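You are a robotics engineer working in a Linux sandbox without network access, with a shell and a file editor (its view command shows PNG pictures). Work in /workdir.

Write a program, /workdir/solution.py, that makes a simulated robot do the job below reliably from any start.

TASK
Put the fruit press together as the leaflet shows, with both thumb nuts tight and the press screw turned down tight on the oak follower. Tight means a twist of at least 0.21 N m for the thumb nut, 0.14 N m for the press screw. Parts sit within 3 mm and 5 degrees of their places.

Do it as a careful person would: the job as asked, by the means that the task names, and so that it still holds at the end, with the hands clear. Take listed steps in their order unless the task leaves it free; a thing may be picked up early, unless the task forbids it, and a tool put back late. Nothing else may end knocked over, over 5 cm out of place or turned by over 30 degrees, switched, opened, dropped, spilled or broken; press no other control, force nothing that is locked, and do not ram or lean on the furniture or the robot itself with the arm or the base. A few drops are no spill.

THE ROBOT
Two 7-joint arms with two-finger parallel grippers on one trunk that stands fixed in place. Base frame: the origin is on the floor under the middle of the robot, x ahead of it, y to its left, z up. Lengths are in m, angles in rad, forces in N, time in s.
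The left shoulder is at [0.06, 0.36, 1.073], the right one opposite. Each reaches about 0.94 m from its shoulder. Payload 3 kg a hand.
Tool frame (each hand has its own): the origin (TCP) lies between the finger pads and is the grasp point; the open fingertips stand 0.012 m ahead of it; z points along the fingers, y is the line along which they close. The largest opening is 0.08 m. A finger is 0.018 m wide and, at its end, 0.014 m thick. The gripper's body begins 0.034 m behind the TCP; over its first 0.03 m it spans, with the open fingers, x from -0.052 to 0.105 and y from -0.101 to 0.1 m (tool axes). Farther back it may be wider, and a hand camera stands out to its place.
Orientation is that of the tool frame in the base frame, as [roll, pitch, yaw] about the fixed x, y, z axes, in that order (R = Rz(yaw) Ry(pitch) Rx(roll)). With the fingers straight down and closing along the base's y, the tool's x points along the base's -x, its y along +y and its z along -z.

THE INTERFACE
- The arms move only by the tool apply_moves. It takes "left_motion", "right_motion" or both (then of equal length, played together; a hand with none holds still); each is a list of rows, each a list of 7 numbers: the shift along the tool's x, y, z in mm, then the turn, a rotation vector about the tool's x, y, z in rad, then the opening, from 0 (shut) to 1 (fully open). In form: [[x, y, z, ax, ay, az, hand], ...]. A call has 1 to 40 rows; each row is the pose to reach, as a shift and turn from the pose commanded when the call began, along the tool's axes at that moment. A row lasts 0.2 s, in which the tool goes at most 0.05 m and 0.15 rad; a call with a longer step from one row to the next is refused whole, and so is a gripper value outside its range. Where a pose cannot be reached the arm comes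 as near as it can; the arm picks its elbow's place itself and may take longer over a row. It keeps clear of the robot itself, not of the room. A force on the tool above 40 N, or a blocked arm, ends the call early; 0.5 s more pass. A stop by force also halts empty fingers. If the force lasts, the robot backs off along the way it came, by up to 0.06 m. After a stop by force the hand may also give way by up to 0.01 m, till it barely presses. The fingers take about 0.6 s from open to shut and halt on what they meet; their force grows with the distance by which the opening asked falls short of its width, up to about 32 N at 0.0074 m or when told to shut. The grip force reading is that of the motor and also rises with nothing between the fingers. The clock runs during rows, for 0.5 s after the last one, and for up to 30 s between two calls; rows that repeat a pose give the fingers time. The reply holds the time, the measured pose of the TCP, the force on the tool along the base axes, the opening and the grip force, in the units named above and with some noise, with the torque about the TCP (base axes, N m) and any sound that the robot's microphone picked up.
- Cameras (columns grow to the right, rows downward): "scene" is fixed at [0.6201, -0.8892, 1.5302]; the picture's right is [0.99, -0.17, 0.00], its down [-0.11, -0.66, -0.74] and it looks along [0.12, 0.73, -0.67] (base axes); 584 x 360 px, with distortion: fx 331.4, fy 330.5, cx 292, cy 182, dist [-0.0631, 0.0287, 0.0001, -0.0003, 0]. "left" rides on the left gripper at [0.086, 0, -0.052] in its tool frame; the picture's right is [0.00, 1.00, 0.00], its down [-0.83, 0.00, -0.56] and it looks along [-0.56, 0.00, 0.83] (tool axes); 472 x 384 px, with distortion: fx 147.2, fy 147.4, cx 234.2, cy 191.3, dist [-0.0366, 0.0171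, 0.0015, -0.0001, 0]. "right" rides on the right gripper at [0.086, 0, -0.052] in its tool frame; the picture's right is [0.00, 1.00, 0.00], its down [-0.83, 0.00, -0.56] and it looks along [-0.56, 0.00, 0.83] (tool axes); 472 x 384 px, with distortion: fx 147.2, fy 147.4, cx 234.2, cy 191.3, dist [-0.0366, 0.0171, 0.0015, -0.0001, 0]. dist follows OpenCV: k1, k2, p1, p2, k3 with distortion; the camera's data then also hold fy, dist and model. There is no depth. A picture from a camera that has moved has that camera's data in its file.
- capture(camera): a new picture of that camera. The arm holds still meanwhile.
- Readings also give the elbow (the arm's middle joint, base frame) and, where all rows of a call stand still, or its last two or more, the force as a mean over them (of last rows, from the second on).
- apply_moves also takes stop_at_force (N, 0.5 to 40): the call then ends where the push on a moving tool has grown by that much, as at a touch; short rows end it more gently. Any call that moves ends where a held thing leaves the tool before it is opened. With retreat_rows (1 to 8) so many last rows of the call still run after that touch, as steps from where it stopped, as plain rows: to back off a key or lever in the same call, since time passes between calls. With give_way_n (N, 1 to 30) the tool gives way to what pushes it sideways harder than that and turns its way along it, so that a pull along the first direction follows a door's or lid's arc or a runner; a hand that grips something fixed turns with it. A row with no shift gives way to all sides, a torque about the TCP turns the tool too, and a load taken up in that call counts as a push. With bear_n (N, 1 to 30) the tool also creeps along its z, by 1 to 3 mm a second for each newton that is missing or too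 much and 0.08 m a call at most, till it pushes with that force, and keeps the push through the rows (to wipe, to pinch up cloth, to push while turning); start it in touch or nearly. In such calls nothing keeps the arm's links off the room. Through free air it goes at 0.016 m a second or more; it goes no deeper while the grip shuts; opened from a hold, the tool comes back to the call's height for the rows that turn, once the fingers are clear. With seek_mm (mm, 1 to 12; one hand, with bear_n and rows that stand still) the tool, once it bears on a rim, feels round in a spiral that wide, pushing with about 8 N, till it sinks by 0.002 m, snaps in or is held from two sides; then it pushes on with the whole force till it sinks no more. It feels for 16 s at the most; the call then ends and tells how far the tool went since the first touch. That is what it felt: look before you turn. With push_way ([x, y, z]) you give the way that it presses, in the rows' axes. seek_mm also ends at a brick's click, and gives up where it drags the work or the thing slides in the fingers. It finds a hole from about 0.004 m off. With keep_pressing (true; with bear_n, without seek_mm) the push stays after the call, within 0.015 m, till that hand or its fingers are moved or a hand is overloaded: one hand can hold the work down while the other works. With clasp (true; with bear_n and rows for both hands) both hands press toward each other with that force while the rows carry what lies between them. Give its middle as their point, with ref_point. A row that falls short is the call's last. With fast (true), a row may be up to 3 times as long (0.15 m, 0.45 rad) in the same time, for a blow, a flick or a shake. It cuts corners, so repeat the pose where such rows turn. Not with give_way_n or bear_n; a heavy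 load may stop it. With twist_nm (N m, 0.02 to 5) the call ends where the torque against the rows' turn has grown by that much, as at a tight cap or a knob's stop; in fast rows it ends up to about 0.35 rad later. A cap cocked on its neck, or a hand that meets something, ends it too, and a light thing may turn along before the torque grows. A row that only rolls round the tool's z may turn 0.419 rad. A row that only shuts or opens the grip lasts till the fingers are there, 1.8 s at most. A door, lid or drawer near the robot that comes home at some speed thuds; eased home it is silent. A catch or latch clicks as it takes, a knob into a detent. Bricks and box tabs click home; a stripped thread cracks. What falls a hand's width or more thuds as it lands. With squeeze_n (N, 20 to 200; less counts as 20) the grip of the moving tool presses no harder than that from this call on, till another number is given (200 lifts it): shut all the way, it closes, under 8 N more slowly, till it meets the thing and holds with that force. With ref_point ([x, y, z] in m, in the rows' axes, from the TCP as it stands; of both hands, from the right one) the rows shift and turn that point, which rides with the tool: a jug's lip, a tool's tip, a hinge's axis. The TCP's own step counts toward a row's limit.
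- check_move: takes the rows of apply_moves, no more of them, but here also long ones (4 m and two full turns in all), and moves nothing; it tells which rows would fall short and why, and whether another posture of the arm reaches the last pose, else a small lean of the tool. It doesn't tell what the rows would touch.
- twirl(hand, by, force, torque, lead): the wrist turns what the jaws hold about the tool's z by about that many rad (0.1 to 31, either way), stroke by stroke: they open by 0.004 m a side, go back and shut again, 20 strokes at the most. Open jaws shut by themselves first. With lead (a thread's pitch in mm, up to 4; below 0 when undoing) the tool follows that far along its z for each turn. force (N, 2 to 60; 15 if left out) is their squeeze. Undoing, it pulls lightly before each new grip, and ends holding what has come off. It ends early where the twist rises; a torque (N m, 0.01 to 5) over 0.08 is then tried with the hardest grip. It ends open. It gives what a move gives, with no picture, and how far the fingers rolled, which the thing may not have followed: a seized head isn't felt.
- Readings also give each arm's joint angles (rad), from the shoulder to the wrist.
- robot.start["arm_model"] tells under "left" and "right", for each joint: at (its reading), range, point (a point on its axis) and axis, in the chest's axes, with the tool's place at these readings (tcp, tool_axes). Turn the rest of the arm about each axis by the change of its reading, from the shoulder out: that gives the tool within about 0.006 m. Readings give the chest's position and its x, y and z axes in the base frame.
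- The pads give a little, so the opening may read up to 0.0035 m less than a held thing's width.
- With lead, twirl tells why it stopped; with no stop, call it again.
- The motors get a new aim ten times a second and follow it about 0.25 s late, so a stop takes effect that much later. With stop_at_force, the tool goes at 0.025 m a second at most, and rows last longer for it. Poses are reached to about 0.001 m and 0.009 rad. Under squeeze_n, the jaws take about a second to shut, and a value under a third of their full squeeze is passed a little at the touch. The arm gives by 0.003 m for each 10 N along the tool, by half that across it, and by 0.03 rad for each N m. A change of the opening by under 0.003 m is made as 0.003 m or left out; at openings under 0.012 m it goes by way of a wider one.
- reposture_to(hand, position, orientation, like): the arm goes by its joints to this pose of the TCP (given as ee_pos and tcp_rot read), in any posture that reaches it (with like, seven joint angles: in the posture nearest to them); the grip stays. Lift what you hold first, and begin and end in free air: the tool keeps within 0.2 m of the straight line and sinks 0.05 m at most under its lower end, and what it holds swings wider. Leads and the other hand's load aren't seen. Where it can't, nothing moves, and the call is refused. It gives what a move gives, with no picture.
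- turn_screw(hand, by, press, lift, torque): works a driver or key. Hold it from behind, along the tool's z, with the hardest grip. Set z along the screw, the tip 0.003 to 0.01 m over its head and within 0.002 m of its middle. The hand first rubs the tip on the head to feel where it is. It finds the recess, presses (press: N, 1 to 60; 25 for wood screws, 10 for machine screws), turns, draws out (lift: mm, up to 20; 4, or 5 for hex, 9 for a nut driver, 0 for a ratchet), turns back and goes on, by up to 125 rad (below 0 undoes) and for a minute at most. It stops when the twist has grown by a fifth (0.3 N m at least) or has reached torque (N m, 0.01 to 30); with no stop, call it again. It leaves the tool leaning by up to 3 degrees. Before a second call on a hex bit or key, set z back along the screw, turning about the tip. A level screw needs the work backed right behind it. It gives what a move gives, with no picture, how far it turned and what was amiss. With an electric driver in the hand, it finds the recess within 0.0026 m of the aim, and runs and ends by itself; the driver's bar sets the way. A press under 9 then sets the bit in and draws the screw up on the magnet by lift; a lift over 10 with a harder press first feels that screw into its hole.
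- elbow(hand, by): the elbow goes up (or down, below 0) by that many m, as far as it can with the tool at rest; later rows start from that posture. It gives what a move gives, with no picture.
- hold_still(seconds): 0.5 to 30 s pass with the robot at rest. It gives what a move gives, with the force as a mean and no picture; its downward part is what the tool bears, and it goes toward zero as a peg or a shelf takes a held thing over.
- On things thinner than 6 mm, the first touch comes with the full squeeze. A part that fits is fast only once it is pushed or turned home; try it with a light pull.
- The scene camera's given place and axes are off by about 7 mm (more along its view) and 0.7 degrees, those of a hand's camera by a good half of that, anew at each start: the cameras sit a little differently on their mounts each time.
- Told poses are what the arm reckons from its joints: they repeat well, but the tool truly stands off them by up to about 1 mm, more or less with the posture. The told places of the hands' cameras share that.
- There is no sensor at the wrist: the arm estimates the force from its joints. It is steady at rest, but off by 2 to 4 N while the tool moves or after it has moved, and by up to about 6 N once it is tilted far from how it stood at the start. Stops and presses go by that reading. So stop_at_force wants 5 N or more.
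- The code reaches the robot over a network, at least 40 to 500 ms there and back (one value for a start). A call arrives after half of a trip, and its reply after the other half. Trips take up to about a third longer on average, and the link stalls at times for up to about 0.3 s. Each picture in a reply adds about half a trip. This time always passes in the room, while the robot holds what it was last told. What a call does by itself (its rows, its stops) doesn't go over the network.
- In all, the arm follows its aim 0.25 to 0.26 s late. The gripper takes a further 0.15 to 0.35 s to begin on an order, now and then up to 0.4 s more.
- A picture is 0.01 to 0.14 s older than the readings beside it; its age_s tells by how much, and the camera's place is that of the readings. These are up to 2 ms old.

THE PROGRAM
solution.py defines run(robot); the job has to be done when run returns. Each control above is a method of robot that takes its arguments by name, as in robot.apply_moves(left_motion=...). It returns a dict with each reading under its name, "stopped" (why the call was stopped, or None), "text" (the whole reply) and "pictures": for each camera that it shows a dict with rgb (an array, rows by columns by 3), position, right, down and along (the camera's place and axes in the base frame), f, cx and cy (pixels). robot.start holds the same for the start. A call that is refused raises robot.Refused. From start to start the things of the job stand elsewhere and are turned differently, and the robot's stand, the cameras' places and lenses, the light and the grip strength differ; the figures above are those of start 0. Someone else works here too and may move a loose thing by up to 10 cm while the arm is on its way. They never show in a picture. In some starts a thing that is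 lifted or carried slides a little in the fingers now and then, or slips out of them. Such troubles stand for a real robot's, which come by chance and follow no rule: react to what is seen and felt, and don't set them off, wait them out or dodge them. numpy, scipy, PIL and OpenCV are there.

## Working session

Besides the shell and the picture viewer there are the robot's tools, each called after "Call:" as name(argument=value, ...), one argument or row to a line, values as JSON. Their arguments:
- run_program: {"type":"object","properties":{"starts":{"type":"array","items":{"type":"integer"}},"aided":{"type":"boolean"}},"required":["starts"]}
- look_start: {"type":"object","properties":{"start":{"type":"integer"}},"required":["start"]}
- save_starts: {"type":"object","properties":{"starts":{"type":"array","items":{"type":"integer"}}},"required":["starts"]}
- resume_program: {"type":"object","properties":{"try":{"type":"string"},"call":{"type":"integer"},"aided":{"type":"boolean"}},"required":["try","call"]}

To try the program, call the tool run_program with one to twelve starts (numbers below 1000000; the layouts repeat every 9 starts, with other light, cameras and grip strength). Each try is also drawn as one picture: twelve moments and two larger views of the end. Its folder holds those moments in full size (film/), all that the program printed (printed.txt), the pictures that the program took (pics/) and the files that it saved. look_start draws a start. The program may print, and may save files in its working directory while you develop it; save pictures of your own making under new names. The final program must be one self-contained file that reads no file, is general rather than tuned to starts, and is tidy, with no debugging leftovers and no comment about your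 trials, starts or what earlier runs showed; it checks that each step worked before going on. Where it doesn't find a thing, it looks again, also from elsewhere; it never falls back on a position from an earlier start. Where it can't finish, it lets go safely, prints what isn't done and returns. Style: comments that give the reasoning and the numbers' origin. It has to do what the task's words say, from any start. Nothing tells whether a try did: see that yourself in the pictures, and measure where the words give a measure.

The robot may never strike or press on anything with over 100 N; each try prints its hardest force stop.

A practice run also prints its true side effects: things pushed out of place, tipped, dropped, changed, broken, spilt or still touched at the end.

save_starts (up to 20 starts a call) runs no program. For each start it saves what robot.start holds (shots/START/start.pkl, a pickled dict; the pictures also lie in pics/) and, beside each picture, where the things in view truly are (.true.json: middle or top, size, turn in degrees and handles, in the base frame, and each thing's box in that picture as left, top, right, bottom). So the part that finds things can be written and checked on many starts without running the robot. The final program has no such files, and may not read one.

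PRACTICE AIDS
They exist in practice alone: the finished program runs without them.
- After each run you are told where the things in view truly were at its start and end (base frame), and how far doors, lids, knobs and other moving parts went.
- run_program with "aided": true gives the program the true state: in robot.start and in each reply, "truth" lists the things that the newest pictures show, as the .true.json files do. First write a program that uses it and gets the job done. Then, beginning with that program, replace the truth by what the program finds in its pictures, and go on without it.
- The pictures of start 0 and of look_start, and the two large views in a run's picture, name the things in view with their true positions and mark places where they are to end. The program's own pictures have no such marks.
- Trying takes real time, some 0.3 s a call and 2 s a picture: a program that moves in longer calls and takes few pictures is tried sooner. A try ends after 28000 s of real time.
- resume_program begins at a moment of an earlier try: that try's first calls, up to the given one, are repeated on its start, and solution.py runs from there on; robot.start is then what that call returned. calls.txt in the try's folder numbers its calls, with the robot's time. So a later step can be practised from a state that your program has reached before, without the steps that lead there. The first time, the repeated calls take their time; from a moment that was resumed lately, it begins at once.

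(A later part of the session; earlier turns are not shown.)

Call:
run_program(
  starts=[42,43,44,45,46,47,48,49,50],
)

```text
start 42: the program ran to its end; ended at 2312 s after 607 calls; force stops 0; side effects: none; picture: runs/027_start42/film.png
truly, at the start (base frame, m): press base middle [0.773, -0.078, 0.843], turned -95.0 degrees; pierced drain disc middle [0.908, 0.356, 0.748], turned -85.0 degrees; basket stave middle [0.664, 0.262, 0.8], turned -102.0 degrees; basket stave middle [0.651, 0.202, 0.8], turned -102.0 degrees; basket stave middle [0.715, 0.251, 0.8], turned -102.0 degrees; basket stave middle [0.702, 0.191, 0.8], turned -102.0 degrees; basket stave middle [0.766, 0.24, 0.8], turned -102.0 degrees; basket stave middle [0.753, 0.18, 0.8], turned -102.0 degrees; basket stave middle [0.661, -0.289, 0.8], turned -90.0 degrees; basket stave middle [0.66, -0.351, 0.8], turned -90.0 degrees; basket stave middle [0.713, -0.289, 0.8], turned -90.0 degrees; basket stave middle [0.712, -0.351, 0.8], turned -90.0 degrees; basket stave middle [0.765, -0.289, 0.8], turned -90.0 degrees; black hoop middle [0.904, 0.18, 0.75], turned -92.0 degrees; oak follower middle [0.869, -0.316, 0.799], turned -88.0 degrees; red crossbar middle [0.856, -0.448, 0.753], turned -1.0 degrees
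truly, at the end (base frame, m): press base middle [0.683, -0.067, 0.843], turned -93.0 degrees; basket stave middle [0.633, -0.083, 0.822], turned -77.0 degrees; basket stave middle [0.684, -0.133, 0.822], turned -12.0 degrees; basket stave middle [0.651, -0.115, 0.822], turned 136.0 degrees; basket stave middle [0.693, -0.002, 0.822], turned 5.0 degrees; basket stave middle [0.729, -0.01, 0.822], turned -28.0 degrees; basket stave middle [0.658, -0.016, 0.822], turned 37.0 degrees; basket stave middle [0.764, -0.072, 0.822], turned -93.0 degrees; basket stave middle [0.755, -0.036, 0.822], turned -60.0 degrees; basket stave middle [0.636, -0.045, 0.822], turned -110.0 degrees; basket stave middle [0.722, -0.13, 0.822], turned -159.0 degrees; black hoop middle [0.698, -0.069, 0.868], turned -91.0 degrees; oak follower middle [0.698, -0.068, 0.847], turned -34.0 degrees; red crossbar middle [0.698, -0.068, 0.925], turned -94.0 degrees; spacer sleeve middle [0.69, -0.193, 0.876], turned -132.0 degrees; spacer sleeve middle [0.705, 0.057, 0.876], turned -147.0 degrees
calls 607 sim 2311.6 real 4226

start 43: the program ran to its end; ended at 2295 s after 668 calls; force stops 0; side effects: none; picture: runs/027_start43/film.png
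truly, at the start (base frame, m): press base middle [0.74, -0.011, 0.843], turned -92.0 degrees; pierced drain disc middle [0.892, 0.417, 0.748], turned -84.0 degrees; basket stave middle [0.632, 0.252, 0.8], turned -76.0 degrees; basket stave middle [0.647, 0.191, 0.8], turned -76.0 degrees; basket stave middle [0.683, 0.264, 0.8], turned -76.0 degrees; basket stave middle [0.697, 0.204, 0.8], turned -76.0 degrees; basket stave middle [0.733, 0.276, 0.8], turned -76.0 degrees; basket stave middle [0.748, 0.216, 0.8], turned -76.0 degrees; basket stave middle [0.621, -0.216, 0.8], turned -91.0 degrees; basket stave middle [0.62, -0.278, 0.8], turned -91.0 degrees; basket stave middle [0.673, -0.217, 0.8], turned -91.0 degrees; basket stave middle [0.672, -0.279, 0.8], turned -91.0 degrees; basket stave middle [0.725, -0.218, 0.8], turned -91.0 degrees; black hoop middle [0.922, 0.246, 0.75], turned -82.0 degrees; oak follower middle [0.828, -0.247, 0.799], turned -84.0 degrees; red crossbar middle [0.783, -0.412, 0.753], turned 3.0 degrees
truly, at the end (base frame, m): press base middle [0.661, -0.016, 0.843], turned -93.0 degrees; basket stave middle [0.611, -0.032, 0.822], turned -77.0 degrees; basket stave middle [0.67, 0.048, 0.822], turned 6.0 degrees; basket stave middle [0.662, -0.082, 0.822], turned -12.0 degrees; basket stave middle [0.729, -0.056, 0.822], turned -126.0 degrees; basket stave middle [0.629, -0.064, 0.822], turned -44.0 degrees; basket stave middle [0.733, 0.015, 0.822], turned -61.0 degrees; basket stave middle [0.742, -0.021, 0.822], turned -93.0 degrees; basket stave middle [0.699, -0.079, 0.822], turned -159.0 degrees; basket stave middle [0.614, 0.005, 0.822], turned -110.0 degrees; basket stave middle [0.635, 0.035, 0.822], turned -142.0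 degrees; black hoop middle [0.676, -0.018, 0.867], turned -100.0 degrees; oak follower middle [0.677, -0.018, 0.847], turned -37.0 degrees; red crossbar middle [0.675, -0.017, 0.925], turned 86.0 degrees; spacer sleeve middle [0.683, 0.108, 0.876], turned -131.0 degrees; spacer sleeve middle [0.668, -0.142, 0.876], turned -169.0 degrees
calls 668 sim 2295.1 real 4398

start 44: the program ran to its end; ended at 6452 s after 1305 calls; force stops 0; side effects: press stave1 on the floor; press sleeve1 was dropped, not set down; press hoop was dropped, not set down; press nut1 was dropped, not set down; press drain was dropped, not set down; press bar was dropped, not set down; picture: runs/027_start44/film.png
truly, at the start (base frame, m): press base middle [0.807, 0.118, 0.843], turned -78.0 degrees; pierced drain disc middle [0.854, 0.593, 0.748], turned -104.0 degrees; basket stave middle [0.587, 0.35, 0.8], turned -75.0 degrees; basket stave middle [0.603, 0.29, 0.8], turned -75.0 degrees; basket stave middle [0.637, 0.363, 0.8], turned -75.0 degrees; basket stave middle [0.653, 0.303, 0.8], turned -75.0 degrees; basket stave middle [0.688, 0.376, 0.8], turned -75.0 degrees; basket stave middle [0.703, 0.316, 0.8], turned -75.0 degrees; basket stave middle [0.711, -0.115, 0.8], turned -101.0 degrees; basket stave middle [0.698, -0.176, 0.8], turned -101.0 degrees; basket stave middle [0.762, -0.125, 0.8], turned -101.0 degrees; basket stave middle [0.749, -0.186, 0.8], turned -101.0 degrees; basket stave middle [0.813, -0.136, 0.8], turned -101.0 degrees; black hoop middle [0.848, 0.404, 0.75], turned -84.0 degrees; oak follower middle [0.92, -0.119, 0.799], turned -83.0 degrees; red crossbar middle [0.819, -0.279, 0.753], turned 9.0 degrees
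truly, at the end (base frame, m): press base middle [0.647, 0.107, 0.843], turned -72.0 degrees; basket stave middle [0.672, 0.047, 0.822], turned -170.0 degrees; basket stave middle [0.4, 0.472, 0.006], turned -133.0 degrees; basket stave middle [0.724, 0.132, 0.822], turned -72.0 degrees; basket stave middle [0.725, 0.095, 0.822], turned -105.0 degrees; basket stave middle [0.703, 0.163, 0.822], turned -39.0 degrees; basket stave middle [0.595, 0.11, 0.822], turned -89.0 degrees; basket stave middle [0.607, 0.075, 0.822], turned -56.0 degrees; basket stave middle [0.605, 0.146, 0.822], turned -121.0 degrees; basket stave middle [0.706, 0.063, 0.822], turned -138.0 degrees; basket stave middle [0.635, 0.051, 0.822], turned 157.0 degrees; black hoop middle [0.661, 0.112, 0.867], turned -114.0 degrees; oak follower middle [0.662, 0.113, 0.847], turned -18.0 degrees; red crossbar middle [0.662, 0.113, 0.925], turned 108.0 degrees; spacer sleeve middle [0.624, 0.231, 0.876], turned -126.0 degrees; spacer sleeve middle [0.7, -0.007, 0.876], turned -161.0 degrees
FAILED put in stave 11 of 11 no stave is to be seen
CAPPED tighten thumb nut 1 of 2
Not done: tighten thumb nut 1 of 2; tighten thumb nut 2 of 2; put in press screw 1 of 1; tighten press screw 1 of 1.
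calls 1305 sim 6452.4 real 12400

start 45: the program ran to its end; ended at 2178 s after 634 calls; force stops 0; side effects: none; picture: runs/027_start45/film.png
truly, at the start (base frame, m): press base middle [0.753, -0.043, 0.843], turned -81.0 degrees; pierced drain disc middle [0.91, 0.425, 0.748], turned -96.0 degrees; basket stave middle [0.627, 0.289, 0.8], turned -99.0 degrees; basket stave middle [0.616, 0.228, 0.8], turned -99.0 degrees; basket stave middle [0.678, 0.281, 0.8], turned -99.0 degrees; basket stave middle [0.668, 0.22, 0.8], turned -99.0 degrees; basket stave middle [0.729, 0.272, 0.8], turned -99.0 degrees; basket stave middle [0.719, 0.211, 0.8], turned -99.0 degrees; basket stave middle [0.631, -0.271, 0.8], turned -84.0 degrees; basket stave middle [0.638, -0.333, 0.8], turned -84.0 degrees; basket stave middle [0.683, -0.266, 0.8], turned -84.0 degrees; basket stave middle [0.689, -0.327, 0.8], turned -84.0 degrees; basket stave middle [0.734, -0.26, 0.8], turned -84.0 degrees; black hoop middle [0.88, 0.216, 0.75], turned -91.0 degrees; oak follower middle [0.87, -0.297, 0.799], turned -83.0 degrees; red crossbar middle [0.838, -0.424, 0.753], turned 0.0 degrees
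truly, at the end (base frame, m): press base middle [0.653, -0.032, 0.843], turned -75.0 degrees; basket stave middle [0.729, -0.048, 0.823], turned -108.0 degrees; basket stave middle [0.679, 0.037, 0.822], turned -10.0 degrees; basket stave middle [0.61, -0.062, 0.822], turned -59.0 degrees; basket stave middle [0.641, 0.033, 0.822], turned -157.0 degrees; basket stave middle [0.638, -0.087, 0.822], turned -26.0 degrees; basket stave middle [0.674, -0.094, 0.822], turned 6.0 degrees; basket stave middle [0.731, -0.012, 0.822], turned -75.0 degrees; basket stave middle [0.601, -0.026, 0.822], turned -92.0 degrees; basket stave middle [0.712, 0.02, 0.822], turned -43.0 degrees; basket stave middle [0.612, 0.009, 0.822], turned -125.0 degrees; basket stave middle [0.708, -0.079, 0.822], turned -141.0 degrees; black hoop middle [0.667, -0.028, 0.868], turned -27.0 degrees; oak follower middle [0.668, -0.028, 0.847], turned -24.0 degrees; red crossbar middle [0.667, -0.028, 0.925], turned 104.0 degrees; spacer sleeve middle [0.698, -0.149, 0.876], turned -133.0 degrees
calls 634 sim 2177.8 real 4091

start 46: the program ran to its end; ended at 2214 s after 676 calls; force stops 0; side effects: none; picture: runs/027_start46/film.png
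truly, at the start (base frame, m): press base middle [0.758, 0.123, 0.843], turned -84.0 degrees; pierced drain disc middle [0.754, 0.598, 0.748], turned -82.0 degrees; basket stave middle [0.567, 0.366, 0.8], turned -59.0 degrees; basket stave middle [0.599, 0.313, 0.8], turned -59.0 degrees; basket stave middle [0.612, 0.393, 0.8], turned -59.0 degrees; basket stave middle [0.644, 0.34, 0.8], turned -59.0 degrees; basket stave middle [0.656, 0.42, 0.8], turned -59.0 degrees; basket stave middle [0.688, 0.367, 0.8], turned -59.0 degrees; basket stave middle [0.696, -0.116, 0.8], turned -74.0 degrees; basket stave middle [0.713, -0.176, 0.8], turned -74.0 degrees; basket stave middle [0.746, -0.102, 0.8], turned -74.0 degrees; basket stave middle [0.763, -0.162, 0.8], turned -74.0 degrees; basket stave middle [0.796, -0.088, 0.8], turned -74.0 degrees; black hoop middle [0.832, 0.403, 0.75], turned -82.0 degrees; oak follower middle [0.912, -0.121, 0.799], turned -79.0 degrees; red crossbar middle [0.882, -0.241, 0.753], turned 5.0 degrees
truly, at the end (base frame, m): press base middle [0.648, 0.108, 0.843], turned -85.0 degrees; basket stave middle [0.728, 0.114, 0.822], turned -85.0 degrees; basket stave middle [0.601, 0.085, 0.822], turned -69.0 degrees; basket stave middle [0.623, 0.055, 0.822], turned -36.0 degrees; basket stave middle [0.715, 0.149, 0.822], turned -53.0 degrees; basket stave middle [0.72, 0.077, 0.822], turned -118.0 degrees; basket stave middle [0.694, 0.051, 0.822], turned -151.0 degrees; basket stave middle [0.648, 0.173, 0.822], turned -167.0 degrees; basket stave middle [0.658, 0.043, 0.822], turned 176.0 degrees; black hoop middle [0.663, 0.109, 0.868], turned -55.0 degrees; oak follower middle [0.662, 0.109, 0.847], turned -84.0 degrees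; red crossbar middle [0.663, 0.109, 0.925], turned -85.0 degrees; spacer sleeve middle [0.653, 0.233, 0.876], turned -123.0 degrees; spacer sleeve middle [0.672, -0.016, 0.876], turned -138.0 degrees; thumb nut middle [0.652, 0.233, 0.938], turned -71.0 degrees; thumb nut middle [0.672, -0.016, 0.938], turned 163.0 degrees
calls 676 sim 2213.7 real 4384

start 47: the program ran to its end; ended at 2955 s after 980 calls; force stops 1, the hardest at 40 N; side effects: none; picture: runs/027_start47/film.png
truly, at the start (base frame, m): press base middle [0.804, 0.026, 0.843], turned -98.0 degrees; pierced drain disc middle [0.838, 0.467, 0.748], turned -77.0 degrees; basket stave middle [0.615, 0.343, 0.8], turned -107.0 degrees; basket stave middle [0.598, 0.284, 0.8], turned -107.0 degrees; basket stave middle [0.665, 0.328, 0.8], turned -107.0 degrees; basket stave middle [0.648, 0.269, 0.8], turned -107.0 degrees; basket stave middle [0.715, 0.313, 0.8], turned -107.0 degrees; basket stave middle [0.697, 0.254, 0.8], turned -107.0 degrees; basket stave middle [0.657, -0.208, 0.8], turned -85.0 degrees; basket stave middle [0.662, -0.27, 0.8], turned -85.0 degrees; basket stave middle [0.709, -0.204, 0.8], turned -85.0 degrees; basket stave middle [0.714, -0.266, 0.8], turned -85.0 degrees; basket stave middle [0.761, -0.2, 0.8], turned -85.0 degrees; black hoop middle [0.857, 0.306, 0.75], turned -86.0 degrees; oak follower middle [0.91, -0.221, 0.799], turned -94.0 degrees; red crossbar middle [0.878, -0.343, 0.753], turned 9.0 degrees
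truly, at the end (base frame, m): press base middle [0.666, 0.011, 0.843], turned -107.0 degrees; basket stave middle [0.722, -0.044, 0.822], turned -140.0 degrees; basket stave middle [0.614, 0.007, 0.822], turned -91.0 degrees; basket stave middle [0.651, -0.053, 0.822], turned -25.0 degrees; basket stave middle [0.623, -0.028, 0.822], turned -58.0 degrees; basket stave middle [0.69, 0.071, 0.822], turned -9.0 degrees; basket stave middle [0.688, -0.059, 0.822], turned -173.0 degrees; basket stave middle [0.742, -0.013, 0.822], turned -107.0 degrees; basket stave middle [0.653, 0.067, 0.822], turned -157.0 degrees; basket stave middle [0.743, 0.024, 0.822], turned -74.0 degrees; black hoop middle [0.679, 0.005, 0.868], turned -106.0 degrees; oak follower middle [0.679, 0.006, 0.847], turned -8.0 degrees; red crossbar middle [0.68, 0.007, 0.924], turned -107.0 degrees; spacer sleeve middle [0.642, -0.113, 0.876], turned -145.0 degrees; spacer sleeve middle [0.602, 0.611, 0.776], turned -154.0 degrees; thumb nut middle [0.642, -0.113, 0.938], turned -88.0 degrees
FAILED put in sleeve 2 of 2 no sleeve is to be seen
calls 980 sim 2954.8 real 5184

start 48: the program ran to its end; ended at 4485 s after 1315 calls; force stops 1, the hardest at 44 N; side effects: none; picture: runs/027_start48/film.png
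truly, at the start (base frame, m): press base middle [0.814, -0.129, 0.843], turned -95.0 degrees; pierced drain disc middle [0.942, 0.291, 0.748], turned -99.0 degrees; basket stave middle [0.664, 0.158, 0.8], turned -97.0 degrees; basket stave middle [0.656, 0.096, 0.8], turned -97.0 degrees; basket stave middle [0.715, 0.152, 0.8], turned -97.0 degrees; basket stave middle [0.708, 0.09, 0.8], turned -97.0 degrees; basket stave middle [0.767, 0.146, 0.8], turned -97.0 degrees; basket stave middle [0.76, 0.085, 0.8], turned -97.0 degrees; basket stave middle [0.62, -0.374, 0.8], turned -100.0 degrees; basket stave middle [0.609, -0.435, 0.8], turned -100.0 degrees; basket stave middle [0.671, -0.383, 0.8], turned -100.0 degrees; basket stave middle [0.66, -0.444, 0.8], turned -100.0 degrees; basket stave middle [0.723, -0.392, 0.8], turned -100.0 degrees; black hoop middle [0.897, 0.11, 0.75], turned -97.0 degrees; oak follower middle [0.867, -0.418, 0.799], turned -96.0 degrees; red crossbar middle [0.698, -0.532, 0.753], turned -7.0 degrees
truly, at the end (base frame, m): press base middle [0.643, -0.105, 0.843], turned -93.0 degrees; basket stave middle [0.593, -0.121, 0.822], turned -77.0 degrees; basket stave middle [0.644, -0.171, 0.822], turned -11.0 degrees; basket stave middle [0.612, -0.154, 0.822], turned -44.0 degrees; basket stave middle [0.688, -0.05, 0.823], turned -28.0 degrees; basket stave middle [0.652, -0.041, 0.823], turned 5.0 degrees; basket stave middle [0.682, -0.168, 0.822], turned -158.0 degrees; basket stave middle [0.609, -0.435, 0.8], turned -100.0 degrees; basket stave middle [0.571, -0.666, 0.792], turned 110.0 degrees; basket stave middle [0.66, -0.444, 0.8], turned -100.0 degrees; basket stave middle [0.723, -0.392, 0.8], turned -100.0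 degrees; black hoop middle [0.655, -0.109, 0.868], turned -115.0 degrees; oak follower middle [0.658, -0.106, 0.847], turned -53.0 degrees; red crossbar middle [0.654, -0.107, 0.946], turned 88.0 degrees; spacer sleeve middle [0.664, 0.018, 0.876], turned -146.0 degrees; spacer sleeve middle [0.651, -0.23, 0.876], turned -115.0 degrees
FAILED put in stave 8 of 11 attempts
FAILED put in crossbar 1 of 1 attempts
FAILED put in thumb nut 1 of 2 attempts
CAPPED put in press screw 1 of 1
Not done: put in press screw 1 of 1; tighten press screw 1 of 1.
calls 1315 sim 4484.6 real 11896

start 49: the program ran to its end; ended at 2509 s after 705 calls; force stops 0; side effects: none; picture: runs/027_start49/film.png
truly, at the start (base frame, m): press base middle [0.765, 0.011, 0.843], turned -79.0 degrees; pierced drain disc middle [0.849, 0.514, 0.748], turned -107.0 degrees; basket stave middle [0.611, 0.319, 0.8], turned -82.0 degrees; basket stave middle [0.62, 0.258, 0.8], turned -82.0 degrees; basket stave middle [0.662, 0.327, 0.8], turned -82.0 degrees; basket stave middle [0.671, 0.265, 0.8], turned -82.0 degrees; basket stave middle [0.714, 0.334, 0.8], turned -82.0 degrees; basket stave middle [0.723, 0.273, 0.8], turned -82.0 degrees; basket stave middle [0.652, -0.209, 0.8], turned -83.0 degrees; basket stave middle [0.659, -0.27, 0.8], turned -83.0 degrees; basket stave middle [0.704, -0.202, 0.8], turned -83.0 degrees; basket stave middle [0.711, -0.264, 0.8], turned -83.0 degrees; basket stave middle [0.755, -0.196, 0.8], turned -83.0 degrees; black hoop middle [0.873, 0.304, 0.75], turned -95.0 degrees; oak follower middle [0.86, -0.212, 0.799], turned -83.0 degrees; red crossbar middle [0.772, -0.336, 0.753], turned 8.0 degrees
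truly, at the end (base frame, m): press base middle [0.664, 0.003, 0.843], turned -77.0 degrees; basket stave middle [0.62, -0.026, 0.822], turned -61.0 degrees; basket stave middle [0.684, -0.057, 0.823], turned -175.0 degrees; basket stave middle [0.742, 0.021, 0.822], turned -77.0 degrees; basket stave middle [0.647, -0.052, 0.822], turned -28.0 degrees; basket stave middle [0.741, -0.016, 0.823], turned -110.0 degrees; basket stave middle [0.691, 0.072, 0.822], turned -12.0 degrees; basket stave middle [0.718, -0.046, 0.823], turned -143.0 degrees; basket stave middle [0.612, 0.011, 0.822], turned -93.0 degrees; basket stave middle [0.724, 0.054, 0.822], turned -44.0 degrees; basket stave middle [0.625, 0.046, 0.822], turned -126.0 degrees; basket stave middle [0.654, 0.068, 0.822], turned -159.0 degrees; black hoop middle [0.678, 0.007, 0.868], turned -115.0 degrees; oak follower middle [0.679, 0.006, 0.846], turned -25.0 degrees; red crossbar middle [0.678, 0.007, 0.923], turned 103.0 degrees; spacer sleeve middle [0.706, -0.115, 0.876], turned -93.0 degrees
FAILED put in sleeve 2 of 2 no sleeve is to be seen
calls 705 sim 2508.4 real 4446

start 50: the program ran to its end; ended at 2674 s after 699 calls; force stops 0; side effects: press stave1 on the floor; picture: runs/027_start50/film.png
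truly, at the start (base frame, m): press base middle [0.779, -0.075, 0.843], turned -103.0 degrees; pierced drain disc middle [0.908, 0.369, 0.748], turned -105.0 degrees; basket stave middle [0.633, 0.207, 0.8], turned -83.0 degrees; basket stave middle [0.64, 0.146, 0.8], turned -83.0 degrees; basket stave middle [0.684, 0.213, 0.8], turned -83.0 degrees; basket stave middle [0.692, 0.152, 0.8], turned -83.0 degrees; basket stave middle [0.736, 0.219, 0.8], turned -83.0 degrees; basket stave middle [0.743, 0.158, 0.8], turned -83.0 degrees; basket stave middle [0.635, -0.312, 0.8], turned -96.0 degrees; basket stave middle [0.628, -0.374, 0.8], turned -96.0 degrees; basket stave middle [0.686, -0.318, 0.8], turned -96.0 degrees; basket stave middle [0.679, -0.38, 0.8], turned -96.0 degrees; basket stave middle [0.738, -0.324, 0.8], turned -96.0 degrees; black hoop middle [0.883, 0.201, 0.75], turned -88.0 degrees; oak follower middle [0.913, -0.334, 0.799], turned -92.0 degrees; red crossbar middle [0.798, -0.454, 0.753], turned -3.0 degrees
truly, at the end (base frame, m): press base middle [0.669, -0.066, 0.843], turned -107.0 degrees; basket stave middle [0.654, -0.13, 0.822], turned -26.0 degrees; basket stave middle [0.604, -0.262, 0.006], turned -116.0 degrees; basket stave middle [0.626, -0.105, 0.822], turned -58.0 degrees; basket stave middle [0.656, -0.01, 0.822], turned 24.0 degrees; basket stave middle [0.616, -0.069, 0.822], turned -91.0 degrees; basket stave middle [0.693, -0.006, 0.822], turned -9.0 degrees; basket stave middle [0.725, -0.121, 0.822], turned -140.0 degrees; basket stave middle [0.746, -0.053, 0.822], turned -75.0 degrees; basket stave middle [0.627, -0.034, 0.822], turned -124.0 degrees; basket stave middle [0.691, -0.136, 0.822], turned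 -173.0 degrees; black hoop middle [0.682, -0.071, 0.867], turned -50.0 degrees; oak follower middle [0.683, -0.071, 0.847], turned -60.0 degrees; red crossbar middle [0.683, -0.071, 0.925], turned 73.0 degrees; spacer sleeve middle [0.645, -0.19, 0.876], turned -115.0 degrees; spacer sleeve middle [0.72, 0.049, 0.876], turned -162.0 degrees
FAILED put in stave 11 of 11 no stave is to be seen
calls 699 sim 2673.6 real 5124
```

```bash
cd /workdir; cat dev/epi.py | head -30; python3 dev/epi.py 027 | cut -c1-330
```

```text
import sys,glob,re
for d in sorted(sum((glob.glob(f'/workdir/runs/{a}*') for a in sys.argv[1:]),[])):
    task=None; cur=[]; hot=False
    def flush():
        if hot:
            out=[]
            for c in cur: out.append(c)
            if len(out)>26: out=out[:20]+[f'..{len(out)}..']+out[-4:]
            print(d[-2:],task[7:].replace(' of ','/'),'@'+n0,' '.join(out))
    for l in open(d+'/log.txt'):
        if '] ' not in l: continue
        n=l[1:].split()[0]; t=l.split('] ',1)[1].strip()
        if t.startswith('====='):
            if t[6:]!=task: flush(); task=t[6:]; cur=[]; hot=False; n0=n
        elif t.startswith('DROPPED'): hot=True; cur=[('DROP'+re.search(r' (\d+) \[',t)[1])]; n0=n
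        elif t.startswith('hunt'):
            hot=True; m=re.search(r' (0.0?2) .*tilt (\d+) worth (.*)',t); cur.append(('H' if m[1]=='0.2' else 'h')+m[2]+':'+m[3].replace('0.','.'))
        elif t.startswith('take'): cur.append('T')
        elif t.startswith('setdown'): cur.append('S'+re.search(r'tilt (\d+)',t)[1])
        elif t.startswith('drag'): cur.append('DRAG')
        elif t.startswith('lower'): cur.append('L')
        elif t.startswith('FAILED'): cur.append('**FAILED'); hot=True
        elif t.startswith('!!!!!') and not t.endswith(' x'): hot=True; cur.append('!'+'_'.join(t.split()[-3:])[:22]+'@'+n)
    flush()
42 stave 2/11 @68 DROP4 H90:.71 h90:.77 T !on_the_stave@89 H90:.75 h90:.79 T S180 H180:.71 h0:.77 T L
42 stave 5/11 @181 DROP5 H90:.70 h90:.78 T S0 H0:.67 h0:.71 T L
42 stave 8/11 @270 DROP5 H8:.48 h7:.51 T L
42 follower 1/1 @362 DROP3 H0:.69 h0:.69 T L
42 sleeve 1/2 @394 DROP2 H180:.71 h180:.79 T L
42 sleeve 2/2 @424 DROP3 H160:.57 h19:.57 T L
42 crossbar 1/1 @447 T L !on_its_seat@471 H0:.76 h0:.75
42 thumb nut 1/2 @500 DROP20 H90:.12 H2:.50 h2:.32 T L
43 stave 2/11 @69 DROP6 H90:.80 h90:.81 T L
43 stave 4/11 @147 DROP5 H90:.71 h90:.73 T S180 H180:.73 h180:.76 T L
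43 stave 5/11 @206 DROP1 H0:.71 h0:.72 T L
43 stave 7/11 @255 DROP2 H0:.76 h0:.74 T L
43 follower 1/1 @360 DROP1 H0:.66 h0:.70 T !has_been_moved@376 T L
43 sleeve 2/2 @404 DROP2 H180:.77 h180:.80 T L
43 crossbar 1/1 @427 T L !of_the_fingers@476 H90:.02 H0:.76 h0:.75
43 thumb nut 1/2 @511 DROP3 H0:.70 h0:.85 T L
43 thumb nut 2/2 @541 DROP1 H0:.79 h180:.73 T S101 H90:.49 h90:.63 T L
43 press screw 1/1 @628 DROP1 H0:.71 h0:.65 T L
44 drain disc 1/1 @46 DROP25 H0:.20 h90:.03 H0:.47 h0:.53
44 stave 3/11 @110 DROP13 H90:.09 H90:.71 h90:.71 T L
44 stave 5/11 @168 DROP5 H90:.25 h90:.14 H95:.32 h90:.19 H90:.22 h90:.11 H90:.19 h85:.13 H90:.13 H95:.21 h90:.16 H0:.33 h90:.16 T L
44 stave 6/11 @284 DROP2 H0:.64 h0:.64 H90:.27 h90:.23 H13:.23 h0:-.10 H90:.22 h90:.01 H0:-.02 H127:.08 H90:.26 h180:.11 H0:.29 h90:.24 T L
44 stave 7/11 @403 DROP2 H4:.51 h7:.55 H90:.17 H0:.18 H123:.20 h90:.08 H90:.16 H128:.06 H90:.26 h90:.23 H0:.29 h90:.21 T L
44 stave 8/11 @505 DROP1 H14:.55 h14:.57 H161:.19 h0:.19 H87:.30 h90:.20 H54:.09 H90:.18 h19:.04 H30:-.02 H90:.29 h90:.24 H180:.23 h90:.17 T L
44 stave 10/11 @628 DRAG H90:.73 h90:.76 H90:.25 h90:.08 H90:.16 H180:.04 H90:.16 H91:.18 H92:.17 T S90 H90:.66 h90:.75 H90:.11 H90:.22 h90:.07 H90:.15 H90:.21 h90:.09 ..42.. h90:.11 H36:.15 T L
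44 stave 11/11 @907 H90:.11 H180:.05 H90:.15 H89:.24 h180:.08 H92:.09 !to_be_seen@951 **FAILED
44 hoop 1/1 @959 DROP5 H0:.70 h0:.80 T L
44 follower 1/1 @998 DROP1 H0:.73 h0:.74 T L
44 sleeve 2/2 @1042 DROP3 H180:.65 h180:.75 T L
44 crossbar 1/1 @1073 DROP12 H0:.80 h0:.81 T L
44 thumb nut 1/2 @1105 DROP3 H0:.77 h0:.79 T L
44 thumb nut 2/2 @1142 DROP4 H0:.89 h0:.80 T L
44  thumb nut 1/2 @1165 !on_its_seat@1188 !on_its_seat@1211 !on_its_seat@1234 !on_its_seat@1257 !on_its_seat@1280 !on_its_seat@1303
45 stave 1/11 @48 T L !of_the_fingers@55 H0:.72 h0:.76 T L !of_the_fingers@74 H0:.72 h0:.74 T L
45 stave 2/11 @107 DROP4 H0:.74 h0:.75 T L
45 stave 3/11 @144 DROP5 H0:.72 h0:.74 T L
45 stave 4/11 @177 DROP2 H0:.73 h0:.74 T L
45 stave 5/11 @211 DROP3 H0:.71 h0:.71 T L
45 stave 8/11 @272 DROP3 H0:.72 h0:.69 T L
45 stave 9/11 @306 DROP3 H0:.67 h0:.73 T L
45 stave 10/11 @340 DROP5 H90:.78 h90:.83 T S180 H180:.77 h0:.77 T L
45 stave 11/11 @392 T !on_the_stave@398 H0:.70 h0:.76 T L
45 hoop 1/1 @424 T !has_been_moved@427 T L
45 thumb nut 2/2 @507 DROP3 H0:.80 h180:.75 T S101 H0:.75 h0:.86 T L
45 press screw 1/1 @594 DROP1 H0:.70 h0:.68 T L
46 drain disc 1/1 @45 DROP3 H0:.84 h0:.87 T L
46 stave 5/11 @142 DROP3 H82:.73 h98:.73 T L
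46 stave 6/11 @169 T S0 H0:.70 h0:.69 T L
46 stave 8/11 @230 DROP5 H9:.51 h8:.51 T S0 H180:.73 h180:.73 T L
46 hoop 1/1 @328 DROP5 H0:.60 h0:.69 T L
46 follower 1/1 @367 DROP3 H0:.71 h0:.70 T L !of_the_fingers@387 H0:.70 h0:.70 T L
46 sleeve 2/2 @423 T L !of_the_fingers@429 H180:.65 h180:.73 T L
46 crossbar 1/1 @486 DROP2 H0:.87 h0:.88 T L
46 thumb nut 1/2 @522 DROP1 H0:.77 h0:.91 T L
46 press screw 1/1 @638 DROP1 H0:.67 h0:.60 T L
47 stave 4/11 @96 DROP4 H12:.61 h12:.61 T L
47 stave 8/11 @169 DROP3 H0:.71 h0:.68 T L
47 stave 10/11 @216 DROP4 H90:.72 h90:.78 T S90 H90:.65 h90:.79 T S180 H180:.68 h0:.71 T L
47 stave 11/11 @303 DROP5 H90:.68 h90:.75 T S0 H180:.75 h0:.77 T L
47 hoop 1/1 @361 DROP5 H0:.73 h0:.78 T L
47 follower 1/1 @393 T L !of_the_fingers@400 H0:.69 h0:.67 T L
47 sleeve 2/2 @443 DROP2 H90:.49 h90:.66 T S180 H90:.12 H180:.08 H90:.13 H15:.19 h0:.18 H0:.21 h90:.09 H90:.20 h90:.08 H0:.20 h18:.04 !to_be_seen@545 **FAILED
47 crossbar 1/1 @545 T L !the_measured_one@559
47 thumb nut 1/2 @567 DROP1 H0:.73 h0:.88 T L !not_go_in@702 S0 H0:.73 h0:.87 T L !not_go_in@844 S0 H0:.73 h0:.87 T L
48 drain disc 1/1 @37 DRAG H0:.94 h0:.91 T L
48 stave 2/11 @83 T L !of_the_fingers@89 H17:.55 h162:.54 T L
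48 stave 5/11 @150 DROP1 H90:.57 h90:.69 T S180 H180:.73 h180:.76 T L
48 stave 8/11 @242 DROP4 H95:.65 h90:.70 T S180 H90:.36 h87:.16 H180:.51 h0:.41 T !to_the_stave@293 T !to_the_stave@294 T !to_the_stave@295 T !to_the_stave@296 T !to_the_stave@297 T ..36.. !to_the_stave@306 T !to_the_stave@307 **FAILED
48 sleeve 1/2 @345 DROP3 H180:.68 h180:.69 T L
48 crossbar 1/1 @379 T L !the_measured_one@397 S0 !of_the_fingers@398 H0:.06 H0:.07 H6:.40 h6:.51 DRAG H7:.43 h7:.52 DRAG H8:.43 h8:.52 DRAG H8:.44 h8:.52 DRAG H8:.44 ..47.. H8:.43 h8:.52 DRAG **FAILED
48 thumb nut 1/2 @687 T L !to_be_seen@695 S0 H0:.76 h0:.80 T L !to_be_seen@724 S0 H0:.76 h0:.79 T L !to_be_seen@752 S0 H0:.78 h0:.79 T L ..82.. T L !to_be_seen@1048 **FAILED
48 press screw 1/1 @1048 S0 T L !to_be_seen@1062 S0 H0:.65 h0:.57 T L !to_be_seen@1088 S0 H0:.68 h0:.59 T L !to_be_seen@1114 S0 H0:.68 h0:.60 T ..59.. T L !to_be_seen@1305 S78
49 drain disc 1/1 @45 DROP4 H0:.91 h0:.92 T L
49 stave 1/11 @69 T L !of_the_fingers@76 H0:.73 h0:.72 T L
49 stave 6/11 @161 DROP2 H106:.78 h74:.77 T S0 H0:.74 h0:.75 T L
49 stave 7/11 @222 DROP3 H0:.72 h0:.73 T L
49 hoop 1/1 @313 DROP2 H0:.70 h0:.79 T L
49 sleeve 1/2 @364 DROP2 H90:.55 h90:.54 T L
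49 sleeve 2/2 @388 DRAG H90:.40 h90:.60 T S180 H90:.21 h9:.12 H90:.21 h180:.05 H0:.18 H90:.16 H0:.22 h90:-.00 H0:.13 H0:.20 h0:.05 !to_be_seen@499 **FAILED
49 crossbar 1/1 @506 DROP2 H0:.80 h0:.81 T L !of_the_fingers@525 H0:.80 h0:.81 T L !on_its_seat@560 H3:.72 h3:.75 T L
49 thumb nut 2/2 @602 DROP5 H0:.81 h0:.91 T L
49 press screw 1/1 @667 DROP3 H0:.69 h0:.57 T L
50 drain disc 1/1 @44 DROP3 H0:.97 h0:.96 T L
50 stave 1/11 @76 DROP3 H175:.52 h7:.53 T L
50 stave 2/11 @110 DROP1 H0:.72 h0:.66 T L
50 stave 4/11 @158 DROP3 H0:.69 h0:.69 T L
50 stave 6/11 @206 DROP4 H0:.11 H90:.26 h90:.19 H100:.21 h90:.10 H0:.01 H91:.23 h90:.04 H90:.29 h86:.17 H180:.33 h177:.15 T L
50 stave 11/11 @358 H127:.16 H91:.15 H90:.14 H90:.19 h89:.13 H90:.07 !to_be_seen@402 **FAILED
50 hoop 1/1 @410 DROP1 H0:.66 h0:.77 T L
50 follower 1/1 @450 DROP1 H0:.72 h0:.74 T L
50 sleeve 2/2 @492 DROP3 H180:.71 h180:.76 T L
50 crossbar 1/1 @523 DROP5 H0:.82 h0:.83 T L
50 thumb nut 1/2 @554 DROP2 H0:.75 h0:.86 T L
50 thumb nut 2/2 @584 DROP1 H0:.74 h0:.81 T L
50  thumb nut 2/2 @623 !on_its_seat@639
50 press screw 1/1 @659 DROP2 H0:.69 h0:.62 T L
```

```bash
cd /workdir; cat dev/lg.sh; dev/lg.sh 027_start44 1165 1211 . 190; dev/lg.sh 027_start50 623 652 'twirl|touch|!!!' 190
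```

```text
#!/bin/bash
awk -F'[[ ]' -v a=$2 -v b=$3 '$2>=a && $2<=b' /workdir/runs/$1/log.txt | sed 's/  */ /g' | grep -E "${4:-.}" | cut -c1-${5:-170}
[1165 4055] apply r 1 [0.6998, -0.0182, 0.9547] [0.0, -1.9, 0.5] 0.0447 0.0 J [0.21 0.61 0.31]
[1165 4055] ===== tighten thumb nut 1 of 2
[1166 4059] apply r 18 [0.4994, -0.4994, 1.0499] [-0.1, -0.6, -1.0] 0.0447 0.0 J [-0.26 -0.24 -0.05]
[1167 4062] apply l 11 [0.6368, 0.2235, 0.9878] [0.9, 1.5, 0.4] 0.0447 0.2 J [-0.25 0.25 0.5 ]
[1167 4062] adopt [-0.8 -2.4 1.3 -2.9 -4.9 -2.7]
[1168 4062] look l drift [0. 0. 0. 0. 0. 0.]
[1168 4062] base [ 1.2 -1.1 0. ] [0. 0. 0.] 0.39
[1169 4064] apply l 2 [0.6384, 0.2257, 0.9805] [0.8, 1.3, 0.2] 0.0447 0.0 J [-0.25 0.26 0.5 ]
[1170 4066] apply l 6 F [0.6397, 0.2254, 0.9531] [1.7, 0.9, 1.1] 0.0447 0.0 J [-0.23 0.31 0.48]
[1171 4121] twirl l 0 [0.6389, 0.2266, 0.954] [1.3, 0.5, -0.1] 0.0143 0.2 {'fingers rolled': 10.996, 'strokes': 7} J [-0.33 0.32 0.58]
[1171 4121] adopt [ -0.6 2. 0.5 -1577.4 8.2 3. ]
[1172 4122] apply l 2 [0.6384, 0.2246, 0.9507] [1.8, 0.3, 0.5] 0.0143 0.0 J [-0.32 0.33 0.58]
[1173 4184] twirl l 0 [0.6386, 0.2258, 0.9512] [3.2, 1.2, 0.3] 0.0143 0.0 it turns too hard, or the strokes slip, at about 0.25 N m {'fingers rolled': 7.924, 'strokes': 8} J [-0.21 0.31 0.46
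[1173 4184] adopt [ -0.4 0.6 -0.1 1297. -1.6 8.9]
[1174 4185] apply l 2 [0.6386, 0.2249, 0.9493] [3.0, 1.6, 0.8] 0.0143 0.0 J [-0.21 0.31 0.46]
[1175 4256] twirl l 0 [0.6378, 0.2264, 0.9504] [2.4, 1.3, 0.1] 0.0143 0.0 it turns too hard, or the strokes slip, at about 0.23 N m {'fingers rolled': 9.18, 'strokes': 10} J [-0.14 0.3 0.38]
[1175 4256] adopt [-1.2 1.2 1.3 8. -2.6 8.6]
[1176 4257] apply l 2 [0.6391, 0.2249, 0.9478] [2.0, 1.0, 1.0] 0.0143 0.0 J [-0.14 0.3 0.39]
[1177 4304] twirl l 0 [0.6378, 0.2262, 0.9474] [1.3, 1.0, -0.2] 0.0143 0.0 {'fingers rolled': 10.996, 'strokes': 5} J [-0.3 0.33 0.56]
[1177 4304] adopt [ -1.2 1. -0.1 -1588. 1.8 1. ]
[1178 4305] apply l 2 [0.639, 0.2252, 0.9476] [1.2, 1.1, -0.5] 0.0143 0.2 J [-0.3 0.33 0.56]
[1179 4367] twirl l 0 [0.6369, 0.2261, 0.9482] [1.6, 1.0, 0.3] 0.0143 0.1 {'fingers rolled': 8.727, 'strokes': 7} J [-0.19 0.3 0.44]
[1179 4367] adopt [ -2.1 0.9 0.7 691. -1.7 -1.2]
[1180 4368] apply l 2 [0.6391, 0.2254, 0.9473] [0.9, 1.0, -0.1] 0.0143 0.0 J [-0.19 0.31 0.44]
[1181 4408] twirl l 0 [0.6367, 0.2261, 0.947] [2.2, 0.3, -0.8] 0.0143 0.1 it turns too hard, or the strokes slip, at about 0.29 N m {'fingers rolled': 5.306, 'strokes': 5} J [-0.19 0.31 0.44
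[1181 4408] adopt [ -2.3 0.9 -0.5 399. 1.4 3.8]
[1182 4410] apply l 2 [0.639, 0.225, 0.9468] [1.6, 0.5, -0.9] 0.0143 0.0 J [-0.19 0.31 0.44]
[1183 4474] twirl l 0 [0.6364, 0.2264, 0.9463] [2.0, 0.3, -0.4] 0.0143 0.1 {'fingers rolled': 9.687, 'strokes': 8} J [-0.16 0.3 0.41]
[1183 4474] adopt [ -2.6 1.2 -1.2 -273. 4. 5.8]
[1184 4475] apply l 2 [0.6391, 0.2247, 0.9475] [1.9, 0.8, -0.2] 0.0143 0.1 J [-0.16 0.31 0.41]
[1185 4483] twirl l 0 [0.6362, 0.2264, 0.9474] [2.0, -0.9, -0.1] 0.0143 0.0 {'fingers rolled': 0.995, 'strokes': 1} J [-0.3 0.32 0.55]
[1185 4483] adopt [ -2.8 1.2 -0.1 -1002. 0. -0.4]
[1186 4484] apply l 3 [0.6363, 0.2263, 0.9897] [1.0, 1.0, -1.4] 0.0143 0.1 J [-0.31 0.25 0.57]
[1187 4489] apply l 17 [0.6392, 0.2252, 0.9728] [1.5, 0.7, 0.5] 0.0 28.1 J [-0.08 0.26 0.32]
[1188 4493] apply l 18 F [0.6396, 0.2252, 0.9587] [0.9, -0.2, 1.5] 0.0 27.9 stopped in row 17 (left hand): the force on the tool changed J [-0.08 0.28 0.32]
[1188 4493] touch [0.639 0.2252 0.9465] 0.2
[1188 4493] !!!!! Mishap the thumb nut is not tight on its seat
[1188 4493] ===== tighten thumb nut 1 of 2
[1189 4494] apply l 3 [0.639, 0.2251, 0.9833] [2.2, -0.1, -1.8] 0.0 28.2 J [-0.08 0.24 0.33]
[1190 4496] apply l 3 [0.6389, 0.2249, 0.9798] [2.4, 0.6, -0.2] 0.0447 0.1 J [-0.09 0.25 0.33]
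[1191 4496] look l drift [-0.1 -0.3 -0.9 -1.2 0.6 -4.3]
[1191 4496] base [-1.5 1.5 0. ] [0. 0. 2.] 0.39
[1192 4498] apply l 2 [0.6371, 0.2267, 0.9751] [2.5, 0.1, 0.4] 0.0447 0.0 J [-0.08 0.25 0.33]
[1193 4499] apply l 6 F [0.637, 0.2259, 0.9471] [2.5, 0.2, 0.0] 0.0447 0.0 J [-0.08 0.29 0.32]
[1194 4548] twirl l 0 [0.636, 0.2266, 0.9468] [2.1, 0.5, -0.7] 0.0143 0.1 {'fingers rolled': 10.996, 'strokes': 5} J [-0.32 0.33 0.58]
[1194 4548] adopt [ -0.8 0.7 -1.4 -1578. 3.2 2.5]
[1195 4550] apply l 2 [0.6377, 0.2261, 0.9479] [1.7, 0.5, -1.2] 0.0143 0.0 J [-0.32 0.33 0.58]
[1196 4595] twirl l 0 [0.6351, 0.2281, 0.9472] [0.9, -0.5, -0.6] 0.0143 0.0 {'fingers rolled': 10.996, 'strokes': 5} J [-0.69 0.47 0.97]
[1196 4595] adopt [ -1.8 2. -0.3 -1575. -0.5 -0.3]
[1197 4596] apply l 2 [0.6371, 0.2258, 0.9476] [1.1, -0.3, -0.2] 0.0143 0.1 J [-0.7 0.49 1. ]
[1198 4651] twirl l 0 [0.6352, 0.2279, 0.9488] [2.1, -0.1, -0.8] 0.0143 0.0 {'fingers rolled': 10.996, 'strokes': 5} J [-0.34 0.32 0.59]
[1198 4651] adopt [ -1.7 1.8 1.3 1571. 3.8 1.4]
[1199 4652] apply l 2 [0.6367, 0.2255, 0.9474] [1.3, 0.8, -0.6] 0.0143 0.0 J [-0.33 0.33 0.59]
[1200 4715] twirl l 0 [0.6349, 0.2271, 0.947] [1.8, 0.8, 0.3] 0.0143 0.1 it turns too hard, or the strokes slip, at about 0.25 N m {'fingers rolled': 9.285, 'strokes': 7} J [-0.28 0.31 0.53]
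[1200 4715] adopt [ -2. 1. -0.5 -291. 1.8 1. ]
[1201 4716] apply l 2 [0.6371, 0.226, 0.9471] [1.3, 0.5, 0.3] 0.0143 0.0 J [-0.28 0.32 0.53]
[1202 4774] twirl l 0 [0.6348, 0.227, 0.9484] [0.6, 0.4, -0.1] 0.0143 0.1 {'fingers rolled': 10.996, 'strokes': 5} J [-0.17 0.3 0.42]
[1202 4774] adopt [ -2.1 0.9 0.9 1553. -3. 6.5]
[1203 4775] apply l 2 [0.6368, 0.2265, 0.9474] [-0.1, 0.9, 0.2] 0.0143 0.1 J [-0.18 0.3 0.42]
[1204 4824] twirl l 0 [0.634, 0.2273, 0.9486] [2.0, 0.3, 0.7] 0.0143 0.0 {'fingers rolled': 10.996, 'strokes': 5} J [-0.34 0.32 0.6 ]
[1204 4824] adopt [ -2.9 1.2 1.1 -1583. 5. 0.4]
[1205 4825] apply l 2 [0.6367, 0.2265, 0.9469] [1.6, 0.5, 1.0] 0.0143 0.1 J [-0.34 0.33 0.59]
[1206 4883] twirl l 0 [0.6336, 0.228, 0.9474] [2.1, 1.1, 0.2] 0.0143 0.1 {'fingers rolled': 10.996, 'strokes': 5} J [-0.2 0.3 0.45]
[1206 4883] adopt [ -3.3 1.9 -0.1 1562. -1.1 2.8]
[1207 4884] apply l 2 [0.6364, 0.2259, 0.9475] [1.4, 1.5, 0.6] 0.0143 0.2 J [-0.2 0.31 0.44]
[1208 4891] twirl l 0 [0.6319, 0.2255, 0.9474] [1.8, 1.5, 0.7] 0.0143 0.0 {'fingers rolled': 0.995, 'strokes': 1} J [-0.26 0.3 0.52]
[1208 4891] adopt [ -5. -0.6 -0.1 -998. -1.2 -1.7]
[1209 4893] apply l 3 [0.6314, 0.2249, 0.9842] [0.5, 0.2, -1.0] 0.0143 0.0 J [-0.28 0.24 0.53]
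[1210 4896] apply l 12 [0.6369, 0.2257, 0.9724] [1.1, 0.9, 1.0] 0.0 27.4 J [-0.12 0.26 0.36]
[1211 4901] apply l 18 F [0.6369, 0.2255, 0.9584] [1.3, 1.4, 1.6] 0.0 27.1 stopped in row 17 (left hand): the force on the tool changed J [-0.11 0.28 0.36]
[1211 4901] touch [0.6369 0.2261 0.9465] -0.1
[1211 4901] !!!!! Mishap the thumb nut is not tight on its seat
[1211 4901] ===== tighten thumb nut 1 of 2
[623 2073] touch [0.72 0.0477 0.9462] -0.2
[629 2129] twirl r 0 [0.6454, -0.1899, 0.9508] [0.6, 0.6, -1.6] 0.0455 0.0 {'fingers rolled': 10.996, 'strokes': 5} J [0.23 0.32 0.06]
[631 2184] twirl r 0 [0.6451, -0.1897, 0.949] [-1.3, 0.2, -0.6] 0.0455 0.0 {'fingers rolled': 10.996, 'strokes': 5} J [0.07 0.33 0.23]
[633 2230] twirl r 0 [0.6447, -0.1892, 0.9473] [0.1, 0.7, 0.5] 0.0455 0.0 {'fingers rolled': 10.996, 'strokes': 5} J [0.27 0.32 0.01]
[635 2284] twirl r 0 [0.6456, -0.1891, 0.9461] [-0.7, 0.5, 0.2] 0.0458 0.0 the twist at the wrist rose to the torque asked for {'fingers rolled': 6.388, 'strokes': 6} J [0.09 0.34 0.21]
[636 2291] twirl r 0 [0.6456, -0.1899, 0.9461] [-0.9, 1.3, -0.1] 0.0447 0.1 {'fingers rolled': 0.995, 'strokes': 1} J [0.22 0.33 0.07]
[639 2301] touch [ 0.6459 -0.1899 0.9462] 0.2
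[639 2301] !!!!! Mishap the thumb nut is not tight on its seat
[645 2372] twirl r 0 [0.6455, -0.1895, 0.9475] [-0.4, -0.6, 1.7] 0.0447 0.0 {'fingers rolled': 7.051, 'strokes': 7} J [0.16 0.33 0.13]
[647 2386] twirl r 0 [0.645, -0.1898, 0.9466] [0.0, 0.2, -0.4] 0.0447 0.0 the twist at the wrist rose to the torque asked for {'fingers rolled': 0.035, 'strokes': 2} J [0.17 0.33 0.12]
[648 2398] twirl r 0 [0.6451, -0.1898, 0.9466] [0.4, 1.6, -1.7] 0.0447 0.0 the twist at the wrist rose to the torque asked for {'fingers rolled': 0.017, 'strokes': 2} J [0.17 0.33 0.12]
[651 2407] touch [ 0.6458 -0.1903 0.9462] 0.1
```

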